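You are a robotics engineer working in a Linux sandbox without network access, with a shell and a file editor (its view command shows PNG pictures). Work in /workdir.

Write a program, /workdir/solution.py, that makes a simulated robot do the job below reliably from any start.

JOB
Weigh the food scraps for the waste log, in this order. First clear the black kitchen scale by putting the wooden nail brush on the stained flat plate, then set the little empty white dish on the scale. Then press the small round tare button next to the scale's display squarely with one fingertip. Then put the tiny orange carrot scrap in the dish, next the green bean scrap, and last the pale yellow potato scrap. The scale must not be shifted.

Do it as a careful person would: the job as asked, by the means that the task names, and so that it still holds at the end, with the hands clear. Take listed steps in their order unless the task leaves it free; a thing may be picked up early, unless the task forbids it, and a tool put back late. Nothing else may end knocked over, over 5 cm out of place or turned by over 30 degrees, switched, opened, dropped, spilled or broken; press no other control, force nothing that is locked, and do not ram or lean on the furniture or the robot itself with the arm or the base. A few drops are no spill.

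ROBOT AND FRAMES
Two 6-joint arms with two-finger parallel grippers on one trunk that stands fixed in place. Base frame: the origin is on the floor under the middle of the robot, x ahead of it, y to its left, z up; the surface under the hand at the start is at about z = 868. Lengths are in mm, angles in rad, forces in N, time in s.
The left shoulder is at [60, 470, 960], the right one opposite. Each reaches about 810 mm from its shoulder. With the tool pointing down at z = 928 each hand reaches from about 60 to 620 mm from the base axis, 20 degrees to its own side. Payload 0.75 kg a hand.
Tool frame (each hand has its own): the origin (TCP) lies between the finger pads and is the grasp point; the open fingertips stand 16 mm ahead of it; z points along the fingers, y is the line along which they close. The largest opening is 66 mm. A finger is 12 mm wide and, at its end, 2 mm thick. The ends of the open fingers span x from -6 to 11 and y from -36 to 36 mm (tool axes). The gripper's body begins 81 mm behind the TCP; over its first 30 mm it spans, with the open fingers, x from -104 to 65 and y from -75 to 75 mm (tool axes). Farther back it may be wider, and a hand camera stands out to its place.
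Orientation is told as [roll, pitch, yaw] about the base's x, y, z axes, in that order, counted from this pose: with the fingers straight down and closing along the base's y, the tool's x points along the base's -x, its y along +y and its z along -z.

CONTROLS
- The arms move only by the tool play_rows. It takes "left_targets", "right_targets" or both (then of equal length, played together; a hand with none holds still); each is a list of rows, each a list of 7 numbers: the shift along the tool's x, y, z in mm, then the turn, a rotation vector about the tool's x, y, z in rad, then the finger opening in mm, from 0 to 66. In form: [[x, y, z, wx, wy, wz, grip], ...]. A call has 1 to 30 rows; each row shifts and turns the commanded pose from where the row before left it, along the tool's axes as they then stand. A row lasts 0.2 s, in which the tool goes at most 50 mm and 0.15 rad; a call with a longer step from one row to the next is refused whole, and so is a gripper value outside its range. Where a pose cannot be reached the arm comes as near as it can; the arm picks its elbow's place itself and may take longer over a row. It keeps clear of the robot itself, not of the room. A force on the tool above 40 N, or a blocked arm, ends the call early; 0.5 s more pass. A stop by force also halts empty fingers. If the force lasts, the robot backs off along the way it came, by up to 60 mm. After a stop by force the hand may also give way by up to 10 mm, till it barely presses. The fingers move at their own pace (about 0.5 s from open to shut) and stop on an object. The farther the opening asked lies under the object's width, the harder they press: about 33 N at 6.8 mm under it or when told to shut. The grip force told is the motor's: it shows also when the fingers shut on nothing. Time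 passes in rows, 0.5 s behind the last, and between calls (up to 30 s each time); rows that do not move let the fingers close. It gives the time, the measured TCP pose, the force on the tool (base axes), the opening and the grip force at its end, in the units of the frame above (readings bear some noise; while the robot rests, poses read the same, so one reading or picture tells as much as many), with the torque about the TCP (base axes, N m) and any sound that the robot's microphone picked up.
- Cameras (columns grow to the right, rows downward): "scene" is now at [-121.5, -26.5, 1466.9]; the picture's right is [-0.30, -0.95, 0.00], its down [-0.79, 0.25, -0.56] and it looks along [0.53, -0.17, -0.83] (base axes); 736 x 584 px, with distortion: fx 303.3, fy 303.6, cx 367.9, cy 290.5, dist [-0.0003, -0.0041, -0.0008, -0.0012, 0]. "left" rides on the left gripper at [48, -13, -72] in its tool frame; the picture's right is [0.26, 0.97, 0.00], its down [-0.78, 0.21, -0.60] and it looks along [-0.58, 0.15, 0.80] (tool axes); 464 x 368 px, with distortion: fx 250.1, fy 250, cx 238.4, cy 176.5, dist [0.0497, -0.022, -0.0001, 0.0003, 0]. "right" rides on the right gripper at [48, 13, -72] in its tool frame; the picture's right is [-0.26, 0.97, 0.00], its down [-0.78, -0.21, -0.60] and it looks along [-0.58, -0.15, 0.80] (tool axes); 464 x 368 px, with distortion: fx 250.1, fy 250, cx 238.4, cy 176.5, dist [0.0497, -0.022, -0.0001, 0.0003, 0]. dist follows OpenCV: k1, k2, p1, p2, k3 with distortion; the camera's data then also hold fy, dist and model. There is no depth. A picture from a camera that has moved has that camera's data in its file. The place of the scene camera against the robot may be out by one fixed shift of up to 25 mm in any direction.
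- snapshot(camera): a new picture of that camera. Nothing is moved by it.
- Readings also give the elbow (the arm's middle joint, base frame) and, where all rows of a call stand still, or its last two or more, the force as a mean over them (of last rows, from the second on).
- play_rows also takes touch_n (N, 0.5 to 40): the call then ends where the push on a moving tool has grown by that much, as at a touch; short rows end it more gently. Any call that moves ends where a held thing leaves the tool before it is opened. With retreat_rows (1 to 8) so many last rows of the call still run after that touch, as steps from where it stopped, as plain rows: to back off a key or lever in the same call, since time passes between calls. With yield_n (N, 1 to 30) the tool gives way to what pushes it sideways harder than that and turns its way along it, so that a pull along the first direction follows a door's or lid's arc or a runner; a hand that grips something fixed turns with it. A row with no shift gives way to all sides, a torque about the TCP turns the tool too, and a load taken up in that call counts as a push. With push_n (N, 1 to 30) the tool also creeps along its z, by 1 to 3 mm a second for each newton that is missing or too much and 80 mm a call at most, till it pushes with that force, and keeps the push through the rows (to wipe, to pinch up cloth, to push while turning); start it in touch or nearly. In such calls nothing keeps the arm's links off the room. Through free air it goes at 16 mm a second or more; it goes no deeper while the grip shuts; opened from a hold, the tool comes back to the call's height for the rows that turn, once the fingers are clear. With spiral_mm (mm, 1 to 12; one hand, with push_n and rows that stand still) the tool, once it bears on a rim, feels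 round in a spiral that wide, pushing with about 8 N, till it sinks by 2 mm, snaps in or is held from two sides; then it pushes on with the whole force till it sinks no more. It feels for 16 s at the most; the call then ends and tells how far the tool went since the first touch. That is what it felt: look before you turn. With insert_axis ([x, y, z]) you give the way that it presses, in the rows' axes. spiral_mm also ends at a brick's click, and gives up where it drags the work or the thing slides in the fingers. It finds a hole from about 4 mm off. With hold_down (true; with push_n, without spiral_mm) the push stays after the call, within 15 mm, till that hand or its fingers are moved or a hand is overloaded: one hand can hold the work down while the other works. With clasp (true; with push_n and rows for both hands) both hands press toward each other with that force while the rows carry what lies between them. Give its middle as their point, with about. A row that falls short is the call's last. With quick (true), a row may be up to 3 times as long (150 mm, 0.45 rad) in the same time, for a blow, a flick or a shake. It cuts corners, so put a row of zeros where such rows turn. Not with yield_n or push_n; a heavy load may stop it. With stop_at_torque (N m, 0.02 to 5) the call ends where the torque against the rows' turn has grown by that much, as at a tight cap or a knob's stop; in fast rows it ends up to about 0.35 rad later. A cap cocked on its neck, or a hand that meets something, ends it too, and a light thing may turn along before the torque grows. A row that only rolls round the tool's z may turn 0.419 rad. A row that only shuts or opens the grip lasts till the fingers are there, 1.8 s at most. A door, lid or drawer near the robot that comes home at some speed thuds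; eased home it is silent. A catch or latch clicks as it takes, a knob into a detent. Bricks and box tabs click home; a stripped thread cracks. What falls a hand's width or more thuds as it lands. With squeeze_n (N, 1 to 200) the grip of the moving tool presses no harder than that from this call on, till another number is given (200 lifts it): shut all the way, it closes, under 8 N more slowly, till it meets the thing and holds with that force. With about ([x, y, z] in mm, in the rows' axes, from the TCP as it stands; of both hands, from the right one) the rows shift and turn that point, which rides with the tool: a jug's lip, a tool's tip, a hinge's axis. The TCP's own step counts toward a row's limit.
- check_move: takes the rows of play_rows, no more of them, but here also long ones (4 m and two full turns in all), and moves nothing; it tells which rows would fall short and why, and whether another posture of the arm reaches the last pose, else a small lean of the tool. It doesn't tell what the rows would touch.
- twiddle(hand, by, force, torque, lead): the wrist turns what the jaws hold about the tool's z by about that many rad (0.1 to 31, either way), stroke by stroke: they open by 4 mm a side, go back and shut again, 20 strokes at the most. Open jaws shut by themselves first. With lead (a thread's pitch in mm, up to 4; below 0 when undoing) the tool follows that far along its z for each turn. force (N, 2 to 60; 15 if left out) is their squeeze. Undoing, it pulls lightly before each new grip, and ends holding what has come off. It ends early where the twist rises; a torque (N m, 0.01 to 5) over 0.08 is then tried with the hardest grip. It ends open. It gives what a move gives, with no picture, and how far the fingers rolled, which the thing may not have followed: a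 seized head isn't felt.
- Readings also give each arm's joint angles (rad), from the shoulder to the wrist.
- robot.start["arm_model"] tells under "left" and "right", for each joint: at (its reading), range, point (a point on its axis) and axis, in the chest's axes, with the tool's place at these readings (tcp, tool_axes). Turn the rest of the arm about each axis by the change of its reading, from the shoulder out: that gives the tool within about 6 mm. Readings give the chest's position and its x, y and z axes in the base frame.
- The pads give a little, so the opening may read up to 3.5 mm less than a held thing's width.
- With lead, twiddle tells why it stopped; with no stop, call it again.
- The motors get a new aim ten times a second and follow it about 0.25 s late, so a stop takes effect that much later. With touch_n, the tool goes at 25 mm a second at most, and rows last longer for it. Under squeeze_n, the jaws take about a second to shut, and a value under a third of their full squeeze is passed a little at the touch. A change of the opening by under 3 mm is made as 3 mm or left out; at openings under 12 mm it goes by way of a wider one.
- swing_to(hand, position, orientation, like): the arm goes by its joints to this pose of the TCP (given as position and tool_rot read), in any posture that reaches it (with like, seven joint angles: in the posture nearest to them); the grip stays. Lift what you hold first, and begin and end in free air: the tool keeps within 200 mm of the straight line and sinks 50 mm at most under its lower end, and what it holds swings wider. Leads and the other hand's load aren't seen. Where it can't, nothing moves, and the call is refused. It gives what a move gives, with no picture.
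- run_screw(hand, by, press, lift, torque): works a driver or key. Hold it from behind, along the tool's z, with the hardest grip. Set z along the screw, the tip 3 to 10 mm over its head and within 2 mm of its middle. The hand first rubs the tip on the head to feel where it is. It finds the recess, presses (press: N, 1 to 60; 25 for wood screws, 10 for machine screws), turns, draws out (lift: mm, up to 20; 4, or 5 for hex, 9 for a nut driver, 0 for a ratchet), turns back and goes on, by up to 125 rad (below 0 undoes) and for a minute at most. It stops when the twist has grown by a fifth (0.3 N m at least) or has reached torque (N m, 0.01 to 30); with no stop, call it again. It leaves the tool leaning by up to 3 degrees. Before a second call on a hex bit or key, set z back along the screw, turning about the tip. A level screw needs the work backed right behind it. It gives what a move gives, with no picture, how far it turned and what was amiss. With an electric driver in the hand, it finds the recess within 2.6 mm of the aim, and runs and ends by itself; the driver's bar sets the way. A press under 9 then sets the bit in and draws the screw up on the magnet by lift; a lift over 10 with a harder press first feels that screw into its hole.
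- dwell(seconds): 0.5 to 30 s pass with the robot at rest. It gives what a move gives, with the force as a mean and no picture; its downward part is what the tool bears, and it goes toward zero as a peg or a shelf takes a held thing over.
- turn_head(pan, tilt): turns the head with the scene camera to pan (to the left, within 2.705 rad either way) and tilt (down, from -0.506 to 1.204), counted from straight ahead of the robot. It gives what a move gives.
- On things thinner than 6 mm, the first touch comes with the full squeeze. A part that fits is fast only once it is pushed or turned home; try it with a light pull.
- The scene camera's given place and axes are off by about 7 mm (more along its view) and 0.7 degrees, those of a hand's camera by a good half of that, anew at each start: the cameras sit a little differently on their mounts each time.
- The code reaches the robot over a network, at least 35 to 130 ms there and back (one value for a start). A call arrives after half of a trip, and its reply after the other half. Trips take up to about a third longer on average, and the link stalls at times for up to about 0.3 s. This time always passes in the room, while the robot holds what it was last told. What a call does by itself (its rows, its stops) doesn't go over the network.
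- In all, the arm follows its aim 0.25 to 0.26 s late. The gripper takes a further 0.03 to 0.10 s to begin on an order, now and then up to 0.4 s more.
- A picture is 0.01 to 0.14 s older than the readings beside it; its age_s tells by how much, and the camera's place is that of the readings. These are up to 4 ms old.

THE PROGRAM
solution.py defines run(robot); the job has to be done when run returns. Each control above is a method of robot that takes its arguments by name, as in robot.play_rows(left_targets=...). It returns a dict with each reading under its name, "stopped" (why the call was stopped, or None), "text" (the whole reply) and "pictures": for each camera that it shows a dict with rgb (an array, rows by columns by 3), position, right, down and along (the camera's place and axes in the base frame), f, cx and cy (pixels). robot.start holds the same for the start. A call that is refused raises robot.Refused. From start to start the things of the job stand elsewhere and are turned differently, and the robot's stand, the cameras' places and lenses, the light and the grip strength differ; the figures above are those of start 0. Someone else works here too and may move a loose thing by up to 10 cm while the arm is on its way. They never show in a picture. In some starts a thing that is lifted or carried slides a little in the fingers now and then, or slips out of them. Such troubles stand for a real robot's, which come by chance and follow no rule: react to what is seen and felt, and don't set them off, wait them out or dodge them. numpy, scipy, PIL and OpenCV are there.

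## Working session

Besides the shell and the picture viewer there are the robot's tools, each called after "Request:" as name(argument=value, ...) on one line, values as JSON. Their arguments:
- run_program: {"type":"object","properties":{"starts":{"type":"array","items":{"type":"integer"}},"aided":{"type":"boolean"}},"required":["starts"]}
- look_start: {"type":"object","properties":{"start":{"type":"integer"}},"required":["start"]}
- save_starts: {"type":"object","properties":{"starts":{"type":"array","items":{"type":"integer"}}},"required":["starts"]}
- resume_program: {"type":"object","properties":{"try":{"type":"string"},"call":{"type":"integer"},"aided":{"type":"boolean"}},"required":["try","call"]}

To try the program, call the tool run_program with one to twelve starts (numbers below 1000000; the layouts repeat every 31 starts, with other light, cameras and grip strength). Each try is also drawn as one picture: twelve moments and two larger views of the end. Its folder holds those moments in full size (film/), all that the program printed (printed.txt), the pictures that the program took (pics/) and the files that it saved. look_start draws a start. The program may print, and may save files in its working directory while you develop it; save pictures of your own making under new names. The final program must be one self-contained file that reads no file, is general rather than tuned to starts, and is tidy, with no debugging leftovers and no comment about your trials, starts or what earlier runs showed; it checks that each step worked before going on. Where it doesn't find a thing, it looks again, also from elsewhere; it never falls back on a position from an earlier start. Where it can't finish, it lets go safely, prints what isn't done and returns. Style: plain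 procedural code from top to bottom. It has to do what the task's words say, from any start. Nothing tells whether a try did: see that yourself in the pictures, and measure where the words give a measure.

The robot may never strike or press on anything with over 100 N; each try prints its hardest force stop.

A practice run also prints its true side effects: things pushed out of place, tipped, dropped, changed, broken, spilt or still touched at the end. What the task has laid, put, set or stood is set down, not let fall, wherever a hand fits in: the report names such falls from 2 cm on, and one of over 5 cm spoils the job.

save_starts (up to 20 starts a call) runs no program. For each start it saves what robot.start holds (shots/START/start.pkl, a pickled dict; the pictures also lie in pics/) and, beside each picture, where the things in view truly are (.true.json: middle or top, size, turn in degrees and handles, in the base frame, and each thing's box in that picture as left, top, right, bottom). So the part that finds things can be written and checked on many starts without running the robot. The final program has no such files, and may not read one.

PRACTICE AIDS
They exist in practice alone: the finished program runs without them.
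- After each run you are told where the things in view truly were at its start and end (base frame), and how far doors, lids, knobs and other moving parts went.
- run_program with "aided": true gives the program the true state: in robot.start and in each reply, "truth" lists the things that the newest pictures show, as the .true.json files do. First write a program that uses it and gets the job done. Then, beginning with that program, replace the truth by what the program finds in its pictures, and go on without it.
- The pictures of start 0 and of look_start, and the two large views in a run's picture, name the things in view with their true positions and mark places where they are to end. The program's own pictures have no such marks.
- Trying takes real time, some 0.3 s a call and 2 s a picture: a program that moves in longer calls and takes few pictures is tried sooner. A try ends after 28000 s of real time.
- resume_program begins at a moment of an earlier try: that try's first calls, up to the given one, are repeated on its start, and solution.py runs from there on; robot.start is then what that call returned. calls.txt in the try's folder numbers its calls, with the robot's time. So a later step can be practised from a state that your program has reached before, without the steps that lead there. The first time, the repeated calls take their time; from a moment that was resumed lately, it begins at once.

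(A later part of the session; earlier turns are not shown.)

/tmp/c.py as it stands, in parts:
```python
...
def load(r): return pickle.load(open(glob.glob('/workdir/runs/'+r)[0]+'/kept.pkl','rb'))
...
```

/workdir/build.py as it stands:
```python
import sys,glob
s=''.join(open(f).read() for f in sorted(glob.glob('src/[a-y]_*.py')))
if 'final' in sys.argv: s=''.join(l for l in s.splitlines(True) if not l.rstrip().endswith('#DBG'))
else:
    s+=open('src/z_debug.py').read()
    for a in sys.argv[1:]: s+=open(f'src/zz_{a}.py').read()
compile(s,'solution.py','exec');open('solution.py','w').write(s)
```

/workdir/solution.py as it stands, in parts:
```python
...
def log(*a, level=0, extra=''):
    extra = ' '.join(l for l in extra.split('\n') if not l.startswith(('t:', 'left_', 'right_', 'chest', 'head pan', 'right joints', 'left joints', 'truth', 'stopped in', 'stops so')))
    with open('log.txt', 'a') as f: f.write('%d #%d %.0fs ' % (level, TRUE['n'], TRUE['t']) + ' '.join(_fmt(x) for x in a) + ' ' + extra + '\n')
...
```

```bash
cd /workdir && python3 brief.py 040 | cut -c1-900; grep -h -A4 "leave edge" runs/040*/log.txt | grep "leave edge\|carry" | cut -c1-150 | grep -A1 "leave edge" | grep -v "^--" | head -50
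```

```text
040_start1076 BP right [85.5 40. ] | bg 35.10 | DP left | carried t9 | set t0 | #106 heard: click | text 28.50 | SP r sl0./20. room 20.00 | zf -2.30 | off [-0.7 1.2] [-1.2 0.8] | pinch 9.30 | SP r sl-10./10. room 13.99 | zf 0.47 | off [-1.1 -0.2] [-1.1 -0.4] | pinch 8.70 | SP r sl-20./20. room 9.55 | zf 1.34 | off [-0.8 2.9] [-0.8 2.5] | pinch 10.20

040_start14 BP left [-86.2 20. ] | bg 35.10 | DP left | carried t6 | set t0 | #94 heard: click | text 28.00 | SP r sl0./20. room 22.00 | zf -2.42 | off [-0.6 0.1] [-0.8 0.1] | pinch 9.40 | SP r sl0./10. room 25.04 | zf -1.20 | off [ 0.6 -1.5] [ 1. -1.9] | pinch 9.10 | SP r sl-35./20. room 3.62 | zf -2.70 | off [ 0.6 -2.2] [ 0.3 -3. ] | pinch 16.00

040_start19 BP left [-90.1 40. ] | #18 brush seen None | BP left [-95.7 40. ] | bg 35.30 | DP left | carried t8 | set t0 | #109 heard: click | text 28.50 | SP r sl0./20. room 18.17 | zf -3.31 | off [-1.3 -0.6] [-1.2 -0.7] | pinch 9.40 | SP r sl0./10. room 18.07 | zf -0.51 | off [ 2.1 -0.1] [1.1 0.3] | pinch 8.40 | SP r sl0./20. room 75.62 | zf -0.49 | off [ 3.3 -0.6] [ 3.9 -0.8] | zf -0.00 | off [-2.2 -1.5] [-1.9 -1.8] | zf 0.00 | off [-0.2 1.5] [0.3 1.4] | pinch 9.40

040_start2 BP right [78.4 40. ] | bg 35.20 | DP left | carried t4 | set t1 | #99 heard: click | text 28.50 | SP r sl0./10. room 20.00 | zf -4.11 | off [-1. 0.4] [-1.9 0. ] | pinch 10.20 | SP r sl0./10. room 18.38 | zf 0.29 | off [-1.2 -1.3] [-0.2 -1.5] | pinch 9.10 | SP r sl0./0. room 43.97 | zf -0.02 | off [ 0.7 -0.3] [-0.4 -0.4] | pinch 10.20 | #240 SLIP z946.8 | SP r sl0./0. room 49.30 | zf -0.28 | off [-0.3 0.5] [0.5 0.1] | pinch 10.10

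040_start21 BP left [-91.3 35. ] | bg 35.00 | DP left | carried t5 | set t0 | #99 heard: click | text 28.50 | SP r sl10./20. room 6.92 | zf -2.96 | off [-2.3 2. ] [-2.7 1.8] | zf 0.23 | off [-1.4 -2.5] [-1.9 -2.7] | pinch 9.50 | SP r sl0./10. room 8.31 | zf 1.01 | off [-1. 0.7] [-1.3 1. ] | pinch 10.00 | SP r sl0./20. room 4.94 | #250 scrap seen 0 None | SP r sl0./20. room 14.33 | zf -0.31 | off [-2.4 -1.5] [-2.4 -1.4] | zf -0.40 | off [2.3 1. ] [2. 0.9] | zf 0.08 | off [ 1.1 -0.2] [0.8 0. ] | pinch 10.10

040_start8 BP left [-91.1 35. ] | bg 35.20 | DP left | DP left | carried t2 | set t0 | #106 heard: click | text 28.00 | SP r sl0./20. room 6.00 | zf -1.67 | off [-1.7 -2.2] [-1.5 -1.7] | pinch 16.30 | SP r sl0./20. room 7.38 | zf 0.31 | off [-2.4 -0.6] [-2.2 0. ] | zf -0.10 | off [1.3 0.7] [1.3 1.3] | pinch 15.40 | SP r sl0./20. room 39.00 | zf -0.20 | off [-2.7 1.5] [-1.8 1.7] | zf 0.42 | off [2.2 0.9] [2.7 0.9] | zf -0.02 | off [-0.9 -0.6] [-0.3 -0.3] | pinch 9.00

0 #142 197s leave edge [ 282.2 -174.   884.4] [ 386.2 -174.   904.4] 383.96 
1 #144 202s moved right carry [ 386.2 -174.   904.4] err [ 0.7 -0.7  0.3] [ 0.2 -0.3  0. ] tries 1 
0 #193 259s leave edge [ 428.7 -260.7  884.3] [ 428.7 -260.7  904.3] 380.69 
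1 #195 267s moved right carry [365.6  25.4 947.2] err [ 2.8 -2.2 -1.6] [-0.2 -0.3 -0.1] tries 1 
0 #251 328s leave edge [ 393.7 -222.5  883.8] [ 393.7 -222.5  903.8] 378.68 
1 #253 335s moved right carry [361.   54.9 947.9] err [ 1.6 -2.2 -1.2] [-0.2 -0.2  0. ] tries 1 
0 #129 183s leave edge [221.1 -81.2 884.3] [357.1 -81.2 904.3] 351.46 
1 #131 188s moved right carry [357.1 -81.2 904.3] err [0.1 1.2 2.4] [ 0.4 -0.2 -0.1] tries 1 
0 #193 260s leave edge [ 413.2 -174.8  884.2] [ 413.2 -174.8  904.2] 353.20 
0 #266 341s leave edge [ 357.1 -176.7  882.4] [ 357.1 -176.7  902.4] 353.45 
1 #268 346s moved right carry [ 361.2 -152.3  958.5] err [-1.4  2.9  3.5] [ 0.6 -0.4 -0.1] tries 1 
0 #143 220s leave edge [ 249.  -161.9  884. ] [347.1 -79.6 904. ] 363.45 
1 #145 225s moved right carry [347.1 -79.6 904. ] err [ 0.8 -0.8  1. ] [ 0.3 -0.1  0.1] tries 1 
0 #193 292s leave edge [ 383.3 -200.2  884.3] [ 383.3 -200.2  904.3] 364.34 
1 #195 300s moved right carry [349.   37.7 947.2] err [0.1 0.8 1.7] [-0.   0.2  0.2] tries 1 
0 #291 400s leave edge [ 455.9 -298.   884.1] [ 455.9 -298.   904.1] 364.41 
1 #293 410s moved right carry [346.7  66.9 947.9] err [1.2 2.6 0.8] [ 0.2 -0.1 -0.1] tries 1 
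0 #134 185s leave edge [ 411.3 -306.1  884.1] [ 419.3 -306.1  904.1] 413.67 
1 #136 193s moved right carry [399.5 -17.  947.2] err [ 0.7 -1.1 -0.2] [-0.3  0.   0.2] tries 1 
0 #183 246s leave edge [ 310.8 -288.8  884.2] [ 416.1 -250.5  904.2] 414.99 
1 #185 251s moved right carry [ 416.1 -250.5  904.2] err [-1.2  0.4  1.6] [ 0.3  0.  -0.1] tries 1 
0 #238 318s leave edge [ 464.9 -229.3  884.2] [ 464.9 -229.3  904.2] 415.52 
0 #273 367s leave edge [ 397.6 -234.7  884. ] [ 421.6 -234.7  904. ] 414.90 
1 #275 375s moved right carry [397.3 -42.6 946. ] err [ 0.7 -1.1  1.5] [ 0.  -0.4  0. ] tries 1 
0 #153 215s leave edge [ 218.9 -208.9  885.5] [ 218.9 -208.9  905.5] 334.47 
1 #155 220s moved right carry [ 238.9 -171.1  961.3] err [-0.1  1.   1.1] [ 0.6  0.  -0.1] tries 1 
0 #205 285s leave edge [ 362.4 -250.8  884. ] [ 362.4 -250.8  904. ] 334.28 
1 #207 293s moved right carry [318.6  34.5 947.2] err [ 1.7  1.4 -0.6] [-0.1  0.  -0.1] tries 1 
0 #314 422s leave edge [277.9 -90.1 884. ] [333.9 -90.1 904. ] 330.75 
1 #316 426s moved right carry [333.9 -90.1 904. ] err [ 0.6  2.3 -2. ] [0.1 0.2 0.3] tries 1 
0 #143 223s leave edge [236.9 -64.7 883.8] [236.9 -64.7 903.8] 350.30 
1 #145 230s moved right carry [357.7  38.9 947.9] err [ 1.   2.7 -1.2] [0.  0.1 0.2] tries 1 
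0 #226 317s leave edge [ 396.2 -201.   884. ] [ 396.2 -201.   904. ] 354.05 
1 #228 324s moved right carry [339.1  22.6 947.9] err [3.7 1.4 0.4] [-0.2  0.1  0.1] tries 1 
0 #324 430s leave edge [ 415.7 -289.1  884.4] [ 415.7 -289.1  904.4] 356.02 
1 #326 439s moved right carry [337.9  49.1 947.9] err [ 3.8  1.5 -0.2] [-0.3  0.2  0. ] tries 1 
```

```bash
cd /workdir && python3 build.py final && cp solution.py final_v4.py && python3 /tmp/unused.py; awk 'length>120' solution.py | wc -l; grep -c "DBG\|log(" solution.py; diff final_v3.py solution.py
```

```text
unused top ['run']
unused attrs set()
0
0
791,792c791,793
<     scale = find_outline(view, SCALE, COUNTER_Z, job.scale.place, 120,
<                          job.scale.yaw + np.radians(np.arange(-30, 31, 3)), share=scale.share + 0.1) or scale
---
>     if scale.share < 0.6:
>         scale = find_outline(view, SCALE, COUNTER_Z, job.scale.place, 120,
>                              job.scale.yaw + np.radians(np.arange(-30, 31, 3)), share=scale.share + 0.2) or scale
961a963,966
> def dish_post(job):
>     return job.dish.place, DISH_RADIUS, job.dish.foot + DISH_HEIGHT
> 
> 
1226c1231
<     posts = [plate_post(job), (job.dish.place, DISH_RADIUS, job.dish.foot + DISH_HEIGHT),
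---
>     posts = [plate_post(job), dish_post(job),
1332a1338,1351
> def leave_edge(job, arm):
>     """Takes a scrap in from the counter's front edge, low and as far as there is room; tells if it is still held."""
>     position, axes = tool_pose(arm)
>     points, far_enough = hand_points(SCRAP_JAWS), job.dish.place[0] + 10
>     stops = []
>     for way in np.radians([0, 20, -20, 40, -40]):
>         stop, step = position + 20 * UP, at_height(8 * heading(way), 0)
>         while stop[0] < far_enough and clearance(job, stop + step, axes, points, [dish_post(job)]) > 15:
>             stop = stop + step
>         stops.append(stop)
>     stop = max(stops, key=lambda stop: min(stop[0], far_enough) - 0.3 * distance(stop, position))
>     return distance(stop, position) < 25 or carry(arm, stop, axes, 20.0)
> 
> 
1360c1379
<     if all(carry(arm, *pose, 25.0) for pose in way_to_dish(job, plan)):
---
>     if leave_edge(job, arm) and all(carry(arm, *pose, 25.0) for pose in way_to_dish(job, plan)):
```

Request:
run_program(starts=[2015,2017,2023,2029,2030,2034,2036,2037,2043,2044,2027,2025])

```text
start 2015: the program ran to its end; ended at 230 s after 125 calls; force stops 0; side effects: none; picture: runs/041_start2015/film.png
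truly, at the start (base frame, mm): nail brush middle [342.0, -137.0, 903.0], turned -86.0 degrees; used plate middle [640.0, -128.0, 878.0], turned 53.0 degrees; tablet dish middle [407.0, 52.0, 883.0], turned -166.0 degrees; kitchen scale pan top [342.0, -137.0, 886.0], turned -86.0 degrees; kitchen scale tare button middle [242.0, -199.0, 887.0], slid to -0.0 (shut 0.0, open 2.0); carrot scrap middle [324.0, -388.0, 871.0], turned 53.0 degrees; bean scrap middle [388.0, -303.0, 871.0], turned 76.0 degrees; potato scrap middle [405.0, -484.0, 871.0], turned 180.0 degrees; kitchen scale middle [324.0, -138.0, 877.0], turned -86.0 degrees; dial middle [290.0, -454.0, 916.0], turned to 0.0 degrees (shut 0.0, open 355.0); kitchen timer middle [290.0, -454.0, 885.0], turned -90.0 degrees
truly, at the end (base frame, mm): nail brush middle [635.0, -127.0, 891.0], turned -149.0 degrees; used plate middle [640.0, -128.0, 878.0], turned 53.0 degrees; tablet dish middle [350.0, -132.0, 901.0], turned -178.0 degrees; kitchen scale pan top [342.0, -137.0, 886.0], turned -86.0 degrees; kitchen scale tare button middle [242.0, -200.0, 887.0], slid to -0.0 (shut 0.0, open 2.0); carrot scrap middle [324.0, -388.0, 871.0], turned 53.0 degrees; potato scrap middle [405.0, -484.0, 871.0], turned 180.0 degrees; kitchen scale middle [324.0, -138.0, 877.0], turned -86.0 degrees; dial middle [290.0, -454.0, 916.0], turned to 0.0 degrees (shut 0.0, open 355.0); kitchen timer middle [290.0, -454.0, 885.0], turned -90.0 degrees
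truly, parts that move: kitchen scale tare button slides from 0 (shut) to 2 (open) mm: -0 at the start, -0 to -0 on the way, -0 at the end; dial turns from 0 (shut) to 355 (open) degrees: 0 at the start, 0 to 0 on the way, 0 at the end; top bench drawer unit drawer slides from 0 (shut) to 475 (open) mm: 0 at the start, 0 to 0 on the way, 0 at the end; second bench drawer unit drawer slides from 0 (shut) to 475 (open) mm: 0 at the start, 0 to 0 on the way, 0 at the end; red stop button slides from 0 (shut) to 4 (open) mm: -0 at the start, -0 to -0 on the way, -0 at the end; green wash button slides from 0 (shut) to 4 (open) mm: -0 at the start, -0 to -0 on the way, -0 at the end
Stopped: the dish does not stay on the scale. Not done: dish on the scale, tare, carrot scrap in the dish, bean scrap in the dish, potato scrap in the dish, last check.

start 2017: the program ran to its end; ended at 434 s after 313 calls; force stops 0; side effects: none; picture: runs/041_start2017/film.png
truly, at the start (base frame, mm): nail brush middle [379.0, -49.0, 903.0], turned -101.0 degrees; used plate middle [645.0, -64.0, 878.0], turned -177.0 degrees; tablet dish middle [408.0, 195.0, 883.0], turned -35.0 degrees; kitchen scale pan top [379.0, -49.0, 886.0], turned -101.0 degrees; kitchen scale tare button middle [266.0, -82.0, 887.0], slid to -0.0 (shut 0.0, open 2.0); carrot scrap middle [393.0, -317.0, 871.0], turned -114.0 degrees; bean scrap middle [291.0, -293.0, 871.0], turned 118.0 degrees; potato scrap middle [448.0, -238.0, 871.0], turned -76.0 degrees; kitchen scale middle [361.0, -45.0, 877.0], turned -101.0 degrees; dial middle [290.0, -371.0, 916.0], turned to 0.0 degrees (shut 0.0, open 355.0); kitchen timer middle [290.0, -371.0, 885.0], turned -90.0 degrees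; top bench drawer unit drawer middle [468.0, 150.0, 744.0], slid to 0.0 (shut 0.0, open 475.0)
truly, at the end (base frame, mm): nail brush middle [632.0, -69.0, 891.0], turned -144.0 degrees; used plate middle [645.0, -64.0, 878.0], turned -177.0 degrees; tablet dish middle [389.0, -50.0, 901.0], turned -53.0 degrees; kitchen scale pan top [379.0, -49.0, 886.0], turned -101.0 degrees; kitchen scale tare button middle [266.0, -82.0, 887.0], slid to -0.0 (shut 0.0, open 2.0); kitchen scale middle [361.0, -45.0, 877.0], turned -101.0 degrees; dial middle [290.0, -371.0, 916.0], turned to 0.0 degrees (shut 0.0, open 355.0); kitchen timer middle [290.0, -371.0, 885.0], turned -90.0 degrees
truly, parts that move: kitchen scale tare button slides from 0 (shut) to 2 (open) mm: -0 at the start, -0 to 2 on the way, -0 at the end; dial turns from 0 (shut) to 355 (open) degrees: 0 at the start, 0 to 0 on the way, 0 at the end; top bench drawer unit drawer slides from 0 (shut) to 475 (open) mm: 0 at the start, 0 to 0 on the way, 0 at the end; second bench drawer unit drawer slides from 0 (shut) to 475 (open) mm: 0 at the start, 0 to 0 on the way, 0 at the end; red stop button slides from 0 (shut) to 4 (open) mm: -0 at the start, -0 to -0 on the way, -0 at the end; green wash button slides from 0 (shut) to 4 (open) mm: -0 at the start, -0 to -0 on the way, -0 at the end; left bench cupboard door turns from 0 (shut) to 108 (open) degrees: 0 at the start, 0 to 0 on the way, 0 at the end
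Done: the brush is on the plate, the scale is tared and the three scraps are in the dish.

start 2023: the program ran to its end; ended at 419 s after 285 calls; force stops 0; side effects: none; picture: runs/041_start2023/film.png
truly, at the start (base frame, mm): nail brush middle [366.0, 48.0, 903.0], turned -91.0 degrees; used plate middle [600.0, 66.0, 878.0], turned -90.0 degrees; tablet dish middle [463.0, 270.0, 883.0], turned -61.0 degrees; kitchen scale pan top [366.0, 48.0, 886.0], turned -91.0 degrees; kitchen scale tare button middle [261.0, -5.0, 887.0], slid to -0.0 (shut 0.0, open 2.0); carrot scrap middle [271.0, -61.0, 871.0], turned 161.0 degrees; bean scrap middle [429.0, -193.0, 871.0], turned -40.0 degrees; potato scrap middle [454.0, -287.0, 871.0], turned 106.0 degrees; kitchen scale middle [348.0, 48.0, 877.0], turned -91.0 degrees; dial middle [340.0, -214.0, 916.0], turned to 0.0 degrees (shut 0.0, open 355.0); kitchen timer middle [340.0, -214.0, 885.0], turned -90.0 degrees; top bench drawer unit drawer middle [518.0, 200.0, 744.0], slid to 0.0 (shut 0.0, open 475.0)
truly, at the end (base frame, mm): nail brush middle [610.0, 65.0, 891.0], turned -37.0 degrees; used plate middle [600.0, 66.0, 878.0], turned -90.0 degrees; tablet dish middle [382.0, 43.0, 901.0], turned -83.0 degrees; kitchen scale pan top [366.0, 48.0, 886.0], turned -91.0 degrees; kitchen scale tare button middle [261.0, -5.0, 887.0], slid to -0.0 (shut 0.0, open 2.0); carrot scrap middle [396.0, 52.0, 897.0], turned 157.0 degrees; bean scrap middle [376.0, 31.0, 897.0], turned -122.0 degrees; potato scrap middle [370.0, 59.0, 897.0], turned 67.0 degrees; kitchen scale middle [348.0, 48.0, 877.0], turned -91.0 degrees; dial middle [340.0, -214.0, 916.0], turned to 0.0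 degrees (shut 0.0, open 355.0); kitchen timer middle [340.0, -214.0, 885.0], turned -90.0 degrees
truly, parts that move: kitchen scale tare button slides from 0 (shut) to 2 (open) mm: -0 at the start, -0 to 2 on the way, -0 at the end; dial turns from 0 (shut) to 355 (open) degrees: 0 at the start, 0 to 0 on the way, 0 at the end; top bench drawer unit drawer slides from 0 (shut) to 475 (open) mm: 0 at the start, 0 to 0 on the way, 0 at the end; second bench drawer unit drawer slides from 0 (shut) to 475 (open) mm: 0 at the start, 0 to 0 on the way, 0 at the end; red stop button slides from 0 (shut) to 4 (open) mm: -0 at the start, -0 to -0 on the way, -0 at the end; green wash button slides from 0 (shut) to 4 (open) mm: -0 at the start, -0 to -0 on the way, -0 at the end; belt switch turns from 0 (shut) to 50 (open) degrees: 0 at the start, 0 to 0 on the way, 0 at the end; left bench cupboard door turns from 0 (shut) to 108 (open) degrees: 0 at the start, 0 to 0 on the way, 0 at the end
Done: the brush is on the plate, the scale is tared and the three scraps are in the dish.

start 2029: the program ran to its end; ended at 466 s after 323 calls; force stops 0; side effects: potato scrap was let fall 4 cm into its place; picture: runs/041_start2029/film.png
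truly, at the start (base frame, mm): nail brush middle [337.0, 56.0, 903.0], turned -86.0 degrees; used plate middle [550.0, 83.0, 878.0], turned -90.0 degrees; tablet dish middle [358.0, 293.0, 883.0], turned 27.0 degrees; kitchen scale pan top [337.0, 56.0, 886.0], turned -86.0 degrees; kitchen scale tare button middle [237.0, -6.0, 887.0], slid to -0.0 (shut 0.0, open 2.0); carrot scrap middle [209.0, -91.0, 871.0], turned 8.0 degrees; bean scrap middle [406.0, -188.0, 871.0], turned 133.0 degrees; potato scrap middle [345.0, -195.0, 871.0], turned 111.0 degrees; kitchen scale middle [319.0, 55.0, 877.0], turned -86.0 degrees; dial middle [290.0, -197.0, 916.0], turned to 0.0 degrees (shut 0.0, open 355.0); kitchen timer middle [290.0, -197.0, 885.0], turned -90.0 degrees; top bench drawer unit drawer middle [468.0, 200.0, 744.0], slid to 0.0 (shut 0.0, open 475.0)
truly, at the end (base frame, mm): nail brush middle [543.0, 83.0, 891.0], turned -40.0 degrees; used plate middle [550.0, 83.0, 878.0], turned -90.0 degrees; tablet dish middle [336.0, 47.0, 901.0], turned -6.0 degrees; kitchen scale pan top [337.0, 56.0, 886.0], turned -86.0 degrees; kitchen scale tare button middle [237.0, -6.0, 887.0], slid to -0.0 (shut 0.0, open 2.0); carrot scrap middle [354.0, 55.0, 897.0], turned 77.0 degrees; bean scrap middle [329.0, 36.0, 897.0], turned -116.0 degrees; potato scrap middle [342.0, 14.0, 897.0], turned -138.0 degrees; kitchen scale middle [319.0, 55.0, 877.0], turned -86.0 degrees; dial middle [290.0, -197.0, 916.0], turned to 0.0 degrees (shut 0.0, open 355.0); kitchen timer middle [290.0, -197.0, 885.0], turned -90.0 degrees
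truly, parts that move: kitchen scale tare button slides from 0 (shut) to 2 (open) mm: -0 at the start, -0 to 2 on the way, -0 at the end; dial turns from 0 (shut) to 355 (open) degrees: 0 at the start, 0 to 0 on the way, 0 at the end; top bench drawer unit drawer slides from 0 (shut) to 475 (open) mm: 0 at the start, 0 to 0 on the way, 0 at the end; second bench drawer unit drawer slides from 0 (shut) to 475 (open) mm: 0 at the start, 0 to 0 on the way, 0 at the end; red stop button slides from 0 (shut) to 4 (open) mm: -0 at the start, -0 to -0 on the way, -0 at the end; green wash button slides from 0 (shut) to 4 (open) mm: -0 at the start, -0 to -0 on the way, -0 at the end; belt switch turns from 0 (shut) to 50 (open) degrees: 0 at the start, 0 to 0 on the way, 0 at the end; left bench cupboard door turns from 0 (shut) to 108 (open) degrees: 0 at the start, 0 to 0 on the way, 0 at the end
Done: the brush is on the plate, the scale is tared and the three scraps are in the dish.

start 2030: the program ran to its end; ended at 380 s after 251 calls; force stops 1, the hardest at 40 N; side effects: none; picture: runs/041_start2030/film.png
truly, at the start (base frame, mm): nail brush middle [360.0, -45.0, 903.0], turned -105.0 degrees; used plate middle [591.0, -65.0, 878.0], turned 178.0 degrees; tablet dish middle [416.0, 175.0, 883.0], turned 100.0 degrees; kitchen scale pan top [360.0, -45.0, 886.0], turned -105.0 degrees; kitchen scale tare button middle [246.0, -72.0, 887.0], slid to -0.0 (shut 0.0, open 2.0); carrot scrap middle [269.0, -211.0, 871.0], turned -81.0 degrees; bean scrap middle [356.0, -282.0, 871.0], turned -136.0 degrees; potato scrap middle [408.0, -309.0, 871.0], turned 111.0 degrees; kitchen scale middle [343.0, -40.0, 877.0], turned -105.0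 degrees; dial middle [290.0, -352.0, 916.0], turned to 0.0 degrees (shut 0.0, open 355.0); kitchen timer middle [290.0, -352.0, 885.0], turned -90.0 degrees; top bench drawer unit drawer middle [468.0, 200.0, 744.0], slid to 0.0 (shut 0.0, open 475.0)
truly, at the end (base frame, mm): nail brush middle [591.0, -64.0, 891.0], turned -143.0 degrees; used plate middle [591.0, -65.0, 878.0], turned 178.0 degrees; tablet dish middle [348.0, -45.0, 901.0], turned 76.0 degrees; kitchen scale pan top [360.0, -45.0, 886.0], turned -105.0 degrees; kitchen scale tare button middle [246.0, -72.0, 887.0], slid to -0.0 (shut 0.0, open 2.0); potato scrap middle [339.0, -58.0, 897.0], turned 58.0 degrees; kitchen scale middle [343.0, -40.0, 877.0], turned -105.0 degrees; dial middle [290.0, -352.0, 916.0], turned to 0.0 degrees (shut 0.0, open 355.0); kitchen timer middle [290.0, -352.0, 885.0], turned -90.0 degrees
truly, parts that move: kitchen scale tare button slides from 0 (shut) to 2 (open) mm: -0 at the start, -0 to 2 on the way, -0 at the end; dial turns from 0 (shut) to 355 (open) degrees: 0 at the start, 0 to 0 on the way, 0 at the end; top bench drawer unit drawer slides from 0 (shut) to 475 (open) mm: 0 at the start, 0 to 0 on the way, 0 at the end; second bench drawer unit drawer slides from 0 (shut) to 475 (open) mm: 0 at the start, 0 to 0 on the way, 0 at the end; red stop button slides from 0 (shut) to 4 (open) mm: -0 at the start, -0 to -0 on the way, -0 at the end; left bench cupboard door turns from 0 (shut) to 108 (open) degrees: 0 at the start, 0 to 0 on the way, 0 at the end
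Done: the brush is on the plate, the scale is tared and the three scraps are in the dish.

start 2034: the program ran to its end; ended at 405 s after 285 calls; force stops 0; side effects: none; picture: runs/041_start2034/film.png
truly, at the start (base frame, mm): nail brush middle [348.0, 35.0, 903.0], turned -90.0 degrees; used plate middle [628.0, 92.0, 878.0], turned -127.0 degrees; tablet dish middle [354.0, 329.0, 883.0], turned -114.0 degrees; kitchen scale pan top [348.0, 35.0, 886.0], turned -90.0 degrees; kitchen scale tare button middle [244.0, -20.0, 887.0], slid to -0.0 (shut 0.0, open 2.0); carrot scrap middle [244.0, -174.0, 871.0], turned -27.0 degrees; bean scrap middle [380.0, -213.0, 871.0], turned -59.0 degrees; potato scrap middle [451.0, -308.0, 871.0], turned -49.0 degrees; kitchen scale middle [330.0, 35.0, 877.0], turned -90.0 degrees; dial middle [290.0, -245.0, 916.0], turned to 0.0 degrees (shut 0.0, open 355.0); kitchen timer middle [290.0, -245.0, 885.0], turned -90.0 degrees; top bench drawer unit drawer middle [468.0, 300.0, 744.0], slid to 0.0 (shut 0.0, open 475.0)
truly, at the end (base frame, mm): nail brush middle [616.0, 103.0, 891.0], turned -34.0 degrees; used plate middle [628.0, 92.0, 878.0], turned -127.0 degrees; tablet dish middle [348.0, 40.0, 901.0], turned -142.0 degrees; kitchen scale pan top [348.0, 35.0, 886.0], turned -90.0 degrees; kitchen scale tare button middle [244.0, -20.0, 887.0], slid to -0.0 (shut 0.0, open 2.0); carrot scrap middle [365.0, 45.0, 897.0], turned 63.0 degrees; bean scrap middle [341.0, 27.0, 897.0], turned -122.0 degrees; potato scrap middle [338.0, 61.0, 897.0], turned 67.0 degrees; kitchen scale middle [330.0, 35.0, 877.0], turned -90.0 degrees; dial middle [290.0, -245.0, 916.0], turned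 to 0.0 degrees (shut 0.0, open 355.0); kitchen timer middle [290.0, -245.0, 885.0], turned -90.0 degrees
truly, parts that move: kitchen scale tare button slides from 0 (shut) to 2 (open) mm: -0 at the start, -0 to 2 on the way, -0 at the end; dial turns from 0 (shut) to 355 (open) degrees: 0 at the start, 0 to 0 on the way, 0 at the end; top bench drawer unit drawer slides from 0 (shut) to 475 (open) mm: 0 at the start, 0 to 0 on the way, 0 at the end; second bench drawer unit drawer slides from 0 (shut) to 475 (open) mm: 0 at the start, 0 to 0 on the way, 0 at the end; red stop button slides from 0 (shut) to 4 (open) mm: -0 at the start, -0 to -0 on the way, -0 at the end; green wash button slides from 0 (shut) to 4 (open) mm: -0 at the start, -0 to -0 on the way, -0 at the end; belt switch turns from 0 (shut) to 50 (open) degrees: 0 at the start, 0 to 0 on the way, 0 at the end; left bench cupboard door turns from 0 (shut) to 108 (open) degrees: 0 at the start, 0 to 0 on the way, 0 at the end
Done: the brush is on the plate, the scale is tared and the three scraps are in the dish.

start 2036: the program ran to its end; ended at 395 s after 274 calls; force stops 0; side effects: none; picture: runs/041_start2036/film.png
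truly, at the start (base frame, mm): nail brush middle [348.0, 29.0, 903.0], turned -90.0 degrees; used plate middle [630.0, 119.0, 878.0], turned -15.0 degrees; tablet dish middle [359.0, 296.0, 883.0], turned 67.0 degrees; kitchen scale pan top [348.0, 29.0, 886.0], turned -90.0 degrees; kitchen scale tare button middle [244.0, -26.0, 887.0], slid to -0.0 (shut 0.0, open 2.0); carrot scrap middle [233.0, -227.0, 871.0], turned -177.0 degrees; bean scrap middle [383.0, -270.0, 871.0], turned 115.0 degrees; potato scrap middle [386.0, -88.0, 871.0], turned 11.0 degrees; kitchen scale middle [330.0, 29.0, 877.0], turned -90.0 degrees; dial middle [290.0, -251.0, 916.0], turned to 0.0 degrees (shut 0.0, open 355.0); kitchen timer middle [290.0, -251.0, 885.0], turned -90.0 degrees; top bench drawer unit drawer middle [468.0, 300.0, 744.0], slid to 0.0 (shut 0.0, open 475.0)
truly, at the end (base frame, mm): nail brush middle [634.0, 117.0, 891.0], turned -31.0 degrees; used plate middle [630.0, 119.0, 878.0], turned -15.0 degrees; tablet dish middle [341.0, 33.0, 901.0], turned 42.0 degrees; kitchen scale pan top [348.0, 29.0, 886.0], turned -90.0 degrees; kitchen scale tare button middle [244.0, -26.0, 887.0], slid to -0.0 (shut 0.0, open 2.0); carrot scrap middle [357.0, 38.0, 897.0], turned -120.0 degrees; bean scrap middle [340.0, 25.0, 897.0], turned -116.0 degrees; potato scrap middle [335.0, 49.0, 897.0], turned -37.0 degrees; kitchen scale middle [330.0, 29.0, 877.0], turned -90.0 degrees; dial middle [290.0, -251.0, 916.0], turned to 0.0 degrees (shut 0.0, open 355.0); kitchen timer middle [290.0, -251.0, 885.0], turned -90.0 degrees
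truly, parts that move: kitchen scale tare button slides from 0 (shut) to 2 (open) mm: -0 at the start, -0 to 2 on the way, -0 at the end; dial turns from 0 (shut) to 355 (open) degrees: 0 at the start, 0 to 0 on the way, 0 at the end; top bench drawer unit drawer slides from 0 (shut) to 475 (open) mm: 0 at the start, 0 to 0 on the way, 0 at the end; second bench drawer unit drawer slides from 0 (shut) to 475 (open) mm: 0 at the start, 0 to 0 on the way, 0 at the end; red stop button slides from 0 (shut) to 4 (open) mm: -0 at the start, -0 to -0 on the way, -0 at the end; green wash button slides from 0 (shut) to 4 (open) mm: -0 at the start, -0 to -0 on the way, -0 at the end; belt switch turns from 0 (shut) to 50 (open) degrees: 0 at the start, 0 to 0 on the way, 0 at the end; left bench cupboard door turns from 0 (shut) to 108 (open) degrees: 0 at the start, 0 to 0 on the way, 0 at the end
Done: the brush is on the plate, the scale is tared and the three scraps are in the dish.

start 2037: the program ran to its end; ended at 397 s after 269 calls; force stops 0; side effects: none; picture: runs/041_start2037/film.png
truly, at the start (base frame, mm): nail brush middle [380.0, 16.0, 903.0], turned -95.0 degrees; used plate middle [600.0, -9.0, 878.0], turned -90.0 degrees; tablet dish middle [422.0, 218.0, 883.0], turned -149.0 degrees; kitchen scale pan top [380.0, 16.0, 886.0], turned -95.0 degrees; kitchen scale tare button middle [272.0, -31.0, 887.0], slid to -0.0 (shut 0.0, open 2.0); carrot scrap middle [285.0, -198.0, 871.0], turned -67.0 degrees; bean scrap middle [427.0, -280.0, 871.0], turned -160.0 degrees; potato scrap middle [392.0, -244.0, 871.0], turned 59.0 degrees; kitchen scale middle [362.0, 17.0, 877.0], turned -95.0 degrees; dial middle [340.0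, -289.0, 916.0], turned to 0.0 degrees (shut 0.0, open 355.0); kitchen timer middle [340.0, -289.0, 885.0], turned -90.0 degrees; top bench drawer unit drawer middle [518.0, 150.0, 744.0], slid to 0.0 (shut 0.0, open 475.0)
truly, at the end (base frame, mm): nail brush middle [591.0, -8.0, 891.0], turned -139.0 degrees; used plate middle [600.0, -9.0, 878.0], turned -90.0 degrees; tablet dish middle [378.0, 19.0, 901.0], turned -167.0 degrees; kitchen scale pan top [380.0, 16.0, 886.0], turned -95.0 degrees; kitchen scale tare button middle [272.0, -31.0, 887.0], slid to -0.0 (shut 0.0, open 2.0); carrot scrap middle [398.0, 24.0, 897.0], turned -124.0 degrees; bean scrap middle [377.0, 6.0, 897.0], turned -124.0 degrees; potato scrap middle [378.0, 43.0, 897.0], turned 65.0 degrees; kitchen scale middle [362.0, 17.0, 877.0], turned -95.0 degrees; dial middle [340.0, -289.0, 916.0], turned to 0.0 degrees (shut 0.0, open 355.0); kitchen timer middle [340.0, -289.0, 885.0], turned -90.0 degrees
truly, parts that move: kitchen scale tare button slides from 0 (shut) to 2 (open) mm: -0 at the start, -0 to 2 on the way, -0 at the end; dial turns from 0 (shut) to 355 (open) degrees: 0 at the start, 0 to 0 on the way, 0 at the end; top bench drawer unit drawer slides from 0 (shut) to 475 (open) mm: 0 at the start, 0 to 0 on the way, 0 at the end; second bench drawer unit drawer slides from 0 (shut) to 475 (open) mm: 0 at the start, 0 to 0 on the way, 0 at the end; red stop button slides from 0 (shut) to 4 (open) mm: -0 at the start, -0 to -0 on the way, -0 at the end; green wash button slides from 0 (shut) to 4 (open) mm: -0 at the start, -0 to -0 on the way, -0 at the end; left bench cupboard door turns from 0 (shut) to 108 (open) degrees: 0 at the start, 0 to 0 on the way, 0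 at the end
Done: the brush is on the plate, the scale is tared and the three scraps are in the dish.

start 2043: the program ran to its end; ended at 386 s after 276 calls; force stops 0; side effects: none; picture: runs/041_start2043/film.png
truly, at the start (base frame, mm): nail brush middle [348.0, 79.0, 903.0], turned -90.0 degrees; used plate middle [615.0, 94.0, 878.0], turned 179.0 degrees; tablet dish middle [369.0, 253.0, 883.0], turned 82.0 degrees; kitchen scale pan top [348.0, 79.0, 886.0], turned -90.0 degrees; kitchen scale tare button middle [244.0, 24.0, 887.0], slid to -0.0 (shut 0.0, open 2.0); carrot scrap middle [294.0, -127.0, 871.0], turned 83.0 degrees; bean scrap middle [382.0, -83.0, 871.0], turned -11.0 degrees; potato scrap middle [379.0, -250.0, 871.0], turned 7.0 degrees; kitchen scale middle [330.0, 79.0, 877.0], turned -90.0 degrees; dial middle [290.0, -201.0, 916.0], turned to 0.0 degrees (shut 0.0, open 355.0); kitchen timer middle [290.0, -201.0, 885.0], turned -90.0 degrees; top bench drawer unit drawer middle [468.0, 200.0, 744.0], slid to 0.0 (shut 0.0, open 475.0)
truly, at the end (base frame, mm): nail brush middle [619.0, 95.0, 891.0], turned -33.0 degrees; used plate middle [615.0, 94.0, 878.0], turned 179.0 degrees; tablet dish middle [355.0, 78.0, 901.0], turned 60.0 degrees; kitchen scale pan top [348.0, 79.0, 886.0], turned -90.0 degrees; kitchen scale tare button middle [244.0, 24.0, 887.0], slid to -0.0 (shut 0.0, open 2.0); carrot scrap middle [377.0, 93.0, 897.0], turned 67.0 degrees; bean scrap middle [351.0, 72.0, 897.0], turned 63.0 degrees; potato scrap middle [347.0, 95.0, 897.0], turned 89.0 degrees; kitchen scale middle [330.0, 79.0, 877.0], turned -90.0 degrees; dial middle [290.0, -201.0, 916.0], turned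 to 0.0 degrees (shut 0.0, open 355.0); kitchen timer middle [290.0, -201.0, 885.0], turned -90.0 degrees
truly, parts that move: kitchen scale tare button slides from 0 (shut) to 2 (open) mm: -0 at the start, -0 to 2 on the way, -0 at the end; dial turns from 0 (shut) to 355 (open) degrees: 0 at the start, 0 to 0 on the way, 0 at the end; top bench drawer unit drawer slides from 0 (shut) to 475 (open) mm: 0 at the start, 0 to 0 on the way, 0 at the end; second bench drawer unit drawer slides from 0 (shut) to 475 (open) mm: 0 at the start, 0 to 0 on the way, 0 at the end; green wash button slides from 0 (shut) to 4 (open) mm: -0 at the start, -0 to -0 on the way, -0 at the end; red stop button slides from 0 (shut) to 4 (open) mm: -0 at the start, -0 to -0 on the way, -0 at the end; belt switch turns from 0 (shut) to 50 (open) degrees: 0 at the start, 0 to 0 on the way, 0 at the end; main switch turns from 0 (shut) to 90 (open) degrees: 0 at the start, 0 to 0 on the way, 0 at the end
Done: the brush is on the plate, the scale is tared and the three scraps are in the dish.

start 2044: the program ran to its end; ended at 504 s after 365 calls; force stops 0; side effects: none; picture: runs/041_start2044/film.png
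truly, at the start (base frame, mm): nail brush middle [415.0, -50.0, 903.0], turned -90.0 degrees; used plate middle [658.0, -48.0, 878.0], turned 84.0 degrees; tablet dish middle [491.0, 174.0, 883.0], turned -19.0 degrees; kitchen scale pan top [415.0, -50.0, 886.0], turned -90.0 degrees; kitchen scale tare button middle [311.0, -105.0, 887.0], slid to -0.0 (shut 0.0, open 2.0); carrot scrap middle [403.0, -261.0, 871.0], turned 5.0 degrees; bean scrap middle [368.0, -164.0, 871.0], turned 22.0 degrees; potato scrap middle [539.0, -296.0, 871.0], turned -152.0 degrees; kitchen scale middle [397.0, -50.0, 877.0], turned -90.0 degrees; dial middle [357.0, -330.0, 916.0], turned to 0.0 degrees (shut 0.0, open 355.0); kitchen timer middle [357.0, -330.0, 885.0], turned -90.0 degrees
truly, at the end (base frame, mm): nail brush middle [649.0, -58.0, 891.0], turned -143.0 degrees; used plate middle [658.0, -48.0, 878.0], turned 84.0 degrees; tablet dish middle [416.0, -41.0, 901.0], turned -48.0 degrees; kitchen scale pan top [415.0, -59.0, 886.0], turned -94.0 degrees; kitchen scale tare button middle [307.0, -106.0, 887.0], slid to -0.0 (shut 0.0, open 2.0); carrot scrap middle [419.0, -30.0, 897.0], turned -129.0 degrees; kitchen scale middle [397.0, -58.0, 877.0], turned -94.0 degrees; dial middle [357.0, -330.0, 916.0], turned to 0.0 degrees (shut 0.0, open 355.0); kitchen timer middle [357.0, -330.0, 885.0], turned -90.0 degrees
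truly, parts that move: kitchen scale tare button slides from 0 (shut) to 2 (open) mm: -0 at the start, -0 to 2 on the way, -0 at the end; dial turns from 0 (shut) to 355 (open) degrees: 0 at the start, 0 to 0 on the way, 0 at the end; top bench drawer unit drawer slides from 0 (shut) to 475 (open) mm: 0 at the start, 0 to 0 on the way, 0 at the end; second bench drawer unit drawer slides from 0 (shut) to 475 (open) mm: 0 at the start, 0 to 0 on the way, 0 at the end; red stop button slides from 0 (shut) to 4 (open) mm: -0 at the start, -0 to -0 on the way, -0 at the end; green wash button slides from 0 (shut) to 4 (open) mm: -0 at the start, -0 to -0 on the way, -0 at the end; third bench drawer unit drawer slides from 0 (shut) to 475 (open) mm: 0 at the start, 0 to 0 on the way, 0 at the end; left bench cupboard door turns from 0 (shut) to 108 (open) degrees: 0 at the start, 0 to 0 on the way, 0 at the end
Done: the brush is on the plate, the scale is tared and the three scraps are in the dish.

start 2027: the program ran to its end; ended at 467 s after 321 calls; force stops 0; side effects: none; picture: runs/041_start2027/film.png
truly, at the start (base frame, mm): nail brush middle [398.0, 52.0, 903.0], turned -90.0 degrees; used plate middle [651.0, 65.0, 878.0], turned 74.0 degrees; tablet dish middle [401.0, 289.0, 883.0], turned -74.0 degrees; kitchen scale pan top [398.0, 52.0, 886.0], turned -90.0 degrees; kitchen scale tare button middle [294.0, -3.0, 887.0], slid to -0.0 (shut 0.0, open 2.0); carrot scrap middle [337.0, -62.0, 871.0], turned 53.0 degrees; bean scrap middle [440.0, -203.0, 871.0], turned 93.0 degrees; potato scrap middle [461.0, -68.0, 871.0], turned 32.0 degrees; kitchen scale middle [380.0, 52.0, 877.0], turned -90.0 degrees; dial middle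 [340.0, -228.0, 916.0], turned to 0.0 degrees (shut 0.0, open 355.0); kitchen timer middle [340.0, -228.0, 885.0], turned -90.0 degrees; top bench drawer unit drawer middle [518.0, 200.0, 744.0], slid to 0.0 (shut 0.0, open 475.0)
truly, at the end (base frame, mm): nail brush middle [643.0, 71.0, 891.0], turned -35.0 degrees; used plate middle [651.0, 65.0, 878.0], turned 74.0 degrees; tablet dish middle [390.0, 60.0, 901.0], turned -100.0 degrees; kitchen scale pan top [398.0, 52.0, 886.0], turned -90.0 degrees; kitchen scale tare button middle [294.0, -3.0, 887.0], slid to -0.0 (shut 0.0, open 2.0); carrot scrap middle [415.0, 68.0, 897.0], turned 14.0 degrees; bean scrap middle [391.0, 50.0, 897.0], turned 59.0 degrees; potato scrap middle [382.0, 76.0, 897.0], turned 56.0 degrees; kitchen scale middle [380.0, 52.0, 877.0], turned -90.0 degrees; dial middle [340.0, -228.0, 916.0], turned to 0.0 degrees (shut 0.0, open 355.0); kitchen timer middle [340.0, -228.0, 885.0], turned -90.0 degrees
truly, parts that move: kitchen scale tare button slides from 0 (shut) to 2 (open) mm: -0 at the start, -0 to 2 on the way, -0 at the end; dial turns from 0 (shut) to 355 (open) degrees: 0 at the start, 0 to 0 on the way, 0 at the end; top bench drawer unit drawer slides from 0 (shut) to 475 (open) mm: 0 at the start, 0 to 0 on the way, 0 at the end; second bench drawer unit drawer slides from 0 (shut) to 475 (open) mm: 0 at the start, 0 to 0 on the way, 0 at the end; red stop button slides from 0 (shut) to 4 (open) mm: -0 at the start, -0 to -0 on the way, -0 at the end; green wash button slides from 0 (shut) to 4 (open) mm: -0 at the start, -0 to -0 on the way, -0 at the end; belt switch turns from 0 (shut) to 50 (open) degrees: 0 at the start, 0 to 0 on the way, 0 at the end;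 left bench cupboard door turns from 0 (shut) to 108 (open) degrees: 0 at the start, 0 to 0 on the way, 0 at the end
Done: the brush is on the plate, the scale is tared and the three scraps are in the dish.

start 2025: the program ran to its end; ended at 360 s after 241 calls; force stops 0; side effects: carrot scrap was let fall 4 cm into its place; potato scrap was let fall 4 cm into its place; picture: runs/041_start2025/film.png
truly, at the start (base frame, mm): nail brush middle [348.0, 22.0, 903.0], turned -90.0 degrees; used plate middle [605.0, 40.0, 878.0], turned 102.0 degrees; tablet dish middle [381.0, 270.0, 883.0], turned 101.0 degrees; kitchen scale pan top [348.0, 22.0, 886.0], turned -90.0 degrees; kitchen scale tare button middle [244.0, -33.0, 887.0], slid to -0.0 (shut 0.0, open 2.0); carrot scrap middle [446.0, -157.0, 871.0], turned -57.0 degrees; bean scrap middle [299.0, -170.0, 871.0], turned 119.0 degrees; kitchen scale middle [330.0, 22.0, 877.0], turned -90.0 degrees; dial middle [290.0, -258.0, 916.0], turned to 0.0 degrees (shut 0.0, open 355.0); kitchen timer middle [290.0, -258.0, 885.0], turned -90.0 degrees; top bench drawer unit drawer middle [468.0, 150.0, 744.0], slid to 0.0 (shut 0.0, open 475.0)
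truly, at the end (base frame, mm): nail brush middle [600.0, 41.0, 891.0], turned -39.0 degrees; used plate middle [605.0, 40.0, 878.0], turned 102.0 degrees; tablet dish middle [348.0, 20.0, 901.0], turned 74.0 degrees; kitchen scale pan top [348.0, 22.0, 886.0], turned -90.0 degrees; kitchen scale tare button middle [244.0, -33.0, 887.0], slid to -0.0 (shut 0.0, open 2.0); carrot scrap middle [381.0, 33.0, 897.0], turned 127.0 degrees; bean scrap middle [342.0, 6.0, 897.0], turned 61.0 degrees; potato scrap middle [318.0, 17.0, 897.0], turned -4.0 degrees; kitchen scale middle [330.0, 22.0, 877.0], turned -90.0 degrees; dial middle [290.0, -258.0, 916.0], turned to 0.0 degrees (shut 0.0, open 355.0); kitchen timer middle [290.0, -258.0, 885.0], turned -90.0 degrees
truly, parts that move: kitchen scale tare button slides from 0 (shut) to 2 (open) mm: -0 at the start, -0 to 2 on the way, -0 at the end; dial turns from 0 (shut) to 355 (open) degrees: 0 at the start, 0 to 0 on the way, 0 at the end; top bench drawer unit drawer slides from 0 (shut) to 475 (open) mm: 0 at the start, 0 to 0 on the way, 0 at the end; second bench drawer unit drawer slides from 0 (shut) to 475 (open) mm: 0 at the start, 0 to 0 on the way, 0 at the end; green wash button slides from 0 (shut) to 4 (open) mm: -0 at the start, -0 to -0 on the way, -0 at the end; red stop button slides from 0 (shut) to 4 (open) mm: -0 at the start, -0 to -0 on the way, -0 at the end; belt switch turns from 0 (shut) to 50 (open) degrees: 0 at the start, 0 to 0 on the way, 0 at the end; main switch turns from 0 (shut) to 90 (open) degrees: 0 at the start, 0 to 0 on the way, 0 at the end
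Done: the brush is on the plate, the scale is tared and the three scraps are in the dish.
```

```bash
cd /workdir && ls runs/041_start2015/pics | grep -v json | tr '\n' ' '; python3 - <<'E'
import cv2,numpy as np,glob
r='runs/041_start2015/pics/'
fs=sorted(glob.glob(r+'*_scene.png'))
sel=[fs[1],fs[5],fs[7],fs[-1]]
T=[]
for f in sel:
    im=cv2.resize(cv2.imread(f)[170:350,280:500],None,fx=2,fy=2,interpolation=cv2.INTER_CUBIC);cv2.putText(im,f[-13:],(3,14),0,.5,(0,0,255));T.append(im)
cv2.imwrite('v/a.png',np.hstack(T))
E
```

```text
000_left.png 000_right.png 000_scene.png 005_scene.png 008_left.png 010_left.png 014_right.png 017_right.png 019_scene.png 020_scene.png 023_right.png 025_right.png 032_scene.png 049_scene.png 050_scene.png 051_scene.png 055_left.png 060_scene.png 064_left.png 069_scene.png 073_left.png 078_scene.png 082_left.png 087_scene.png 090_left.png 095_scene.png 098_left.png 103_scene.png 106_left.png 111_scene.png 114_left.png 117_left.png 
```

View /workdir/v/a.png

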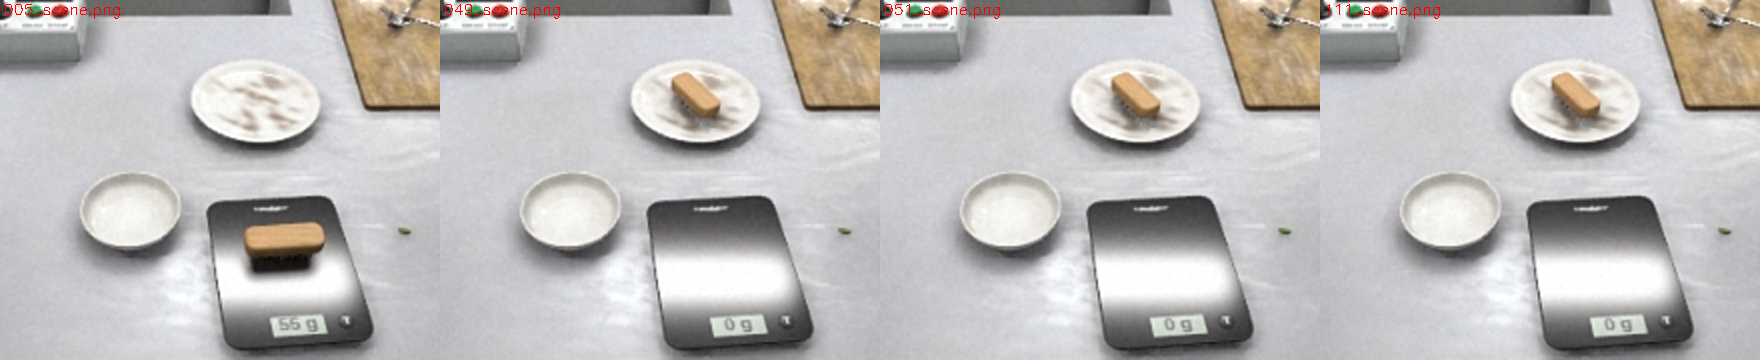

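```bash
cd /workdir && python3 - <<'E'
import cv2,numpy as np,glob
r='runs/041_start2015/pics/'
T=[]
for f in ['010_left','055_left','106_left','114_left']:
    im=cv2.imread(r+f+'.png');cv2.putText(im,f,(3,14),0,.5,(0,0,255));T.append(im)
cv2.imwrite('v/a.png',np.hstack(T))
E
cat > /tmp/replay.py <<'E'
"""helpers to replay vision on the pictures of a final-build run"""
import sys,glob,json,numpy as np,cv2
sys.path.insert(0,'/workdir')
def pic(f):
    c=json.load(open(f[:-4]+'.json'));c['rgb']=cv2.imread(f)[...,::-1];return c
E
python3 -c "
import json;print(json.load(open('/workdir/runs/041_start2015/pics/055_left.json')))"
```

```text
{'position': [267.5, 103.0, 1058.5], 'right': [-0.7826, 0.4495, -0.4307], 'down': [0.2153, 0.8446, 0.4903], 'along': [0.5841, 0.2909, -0.7577], 'f': 250.1, 'cx': 238.4, 'cy': 176.5, 'fy': 250.0, 'dist': [0.0497, -0.022, -0.0001, 0.0003, 0], 'model': 'radial', 'age_s': 0.033}
```

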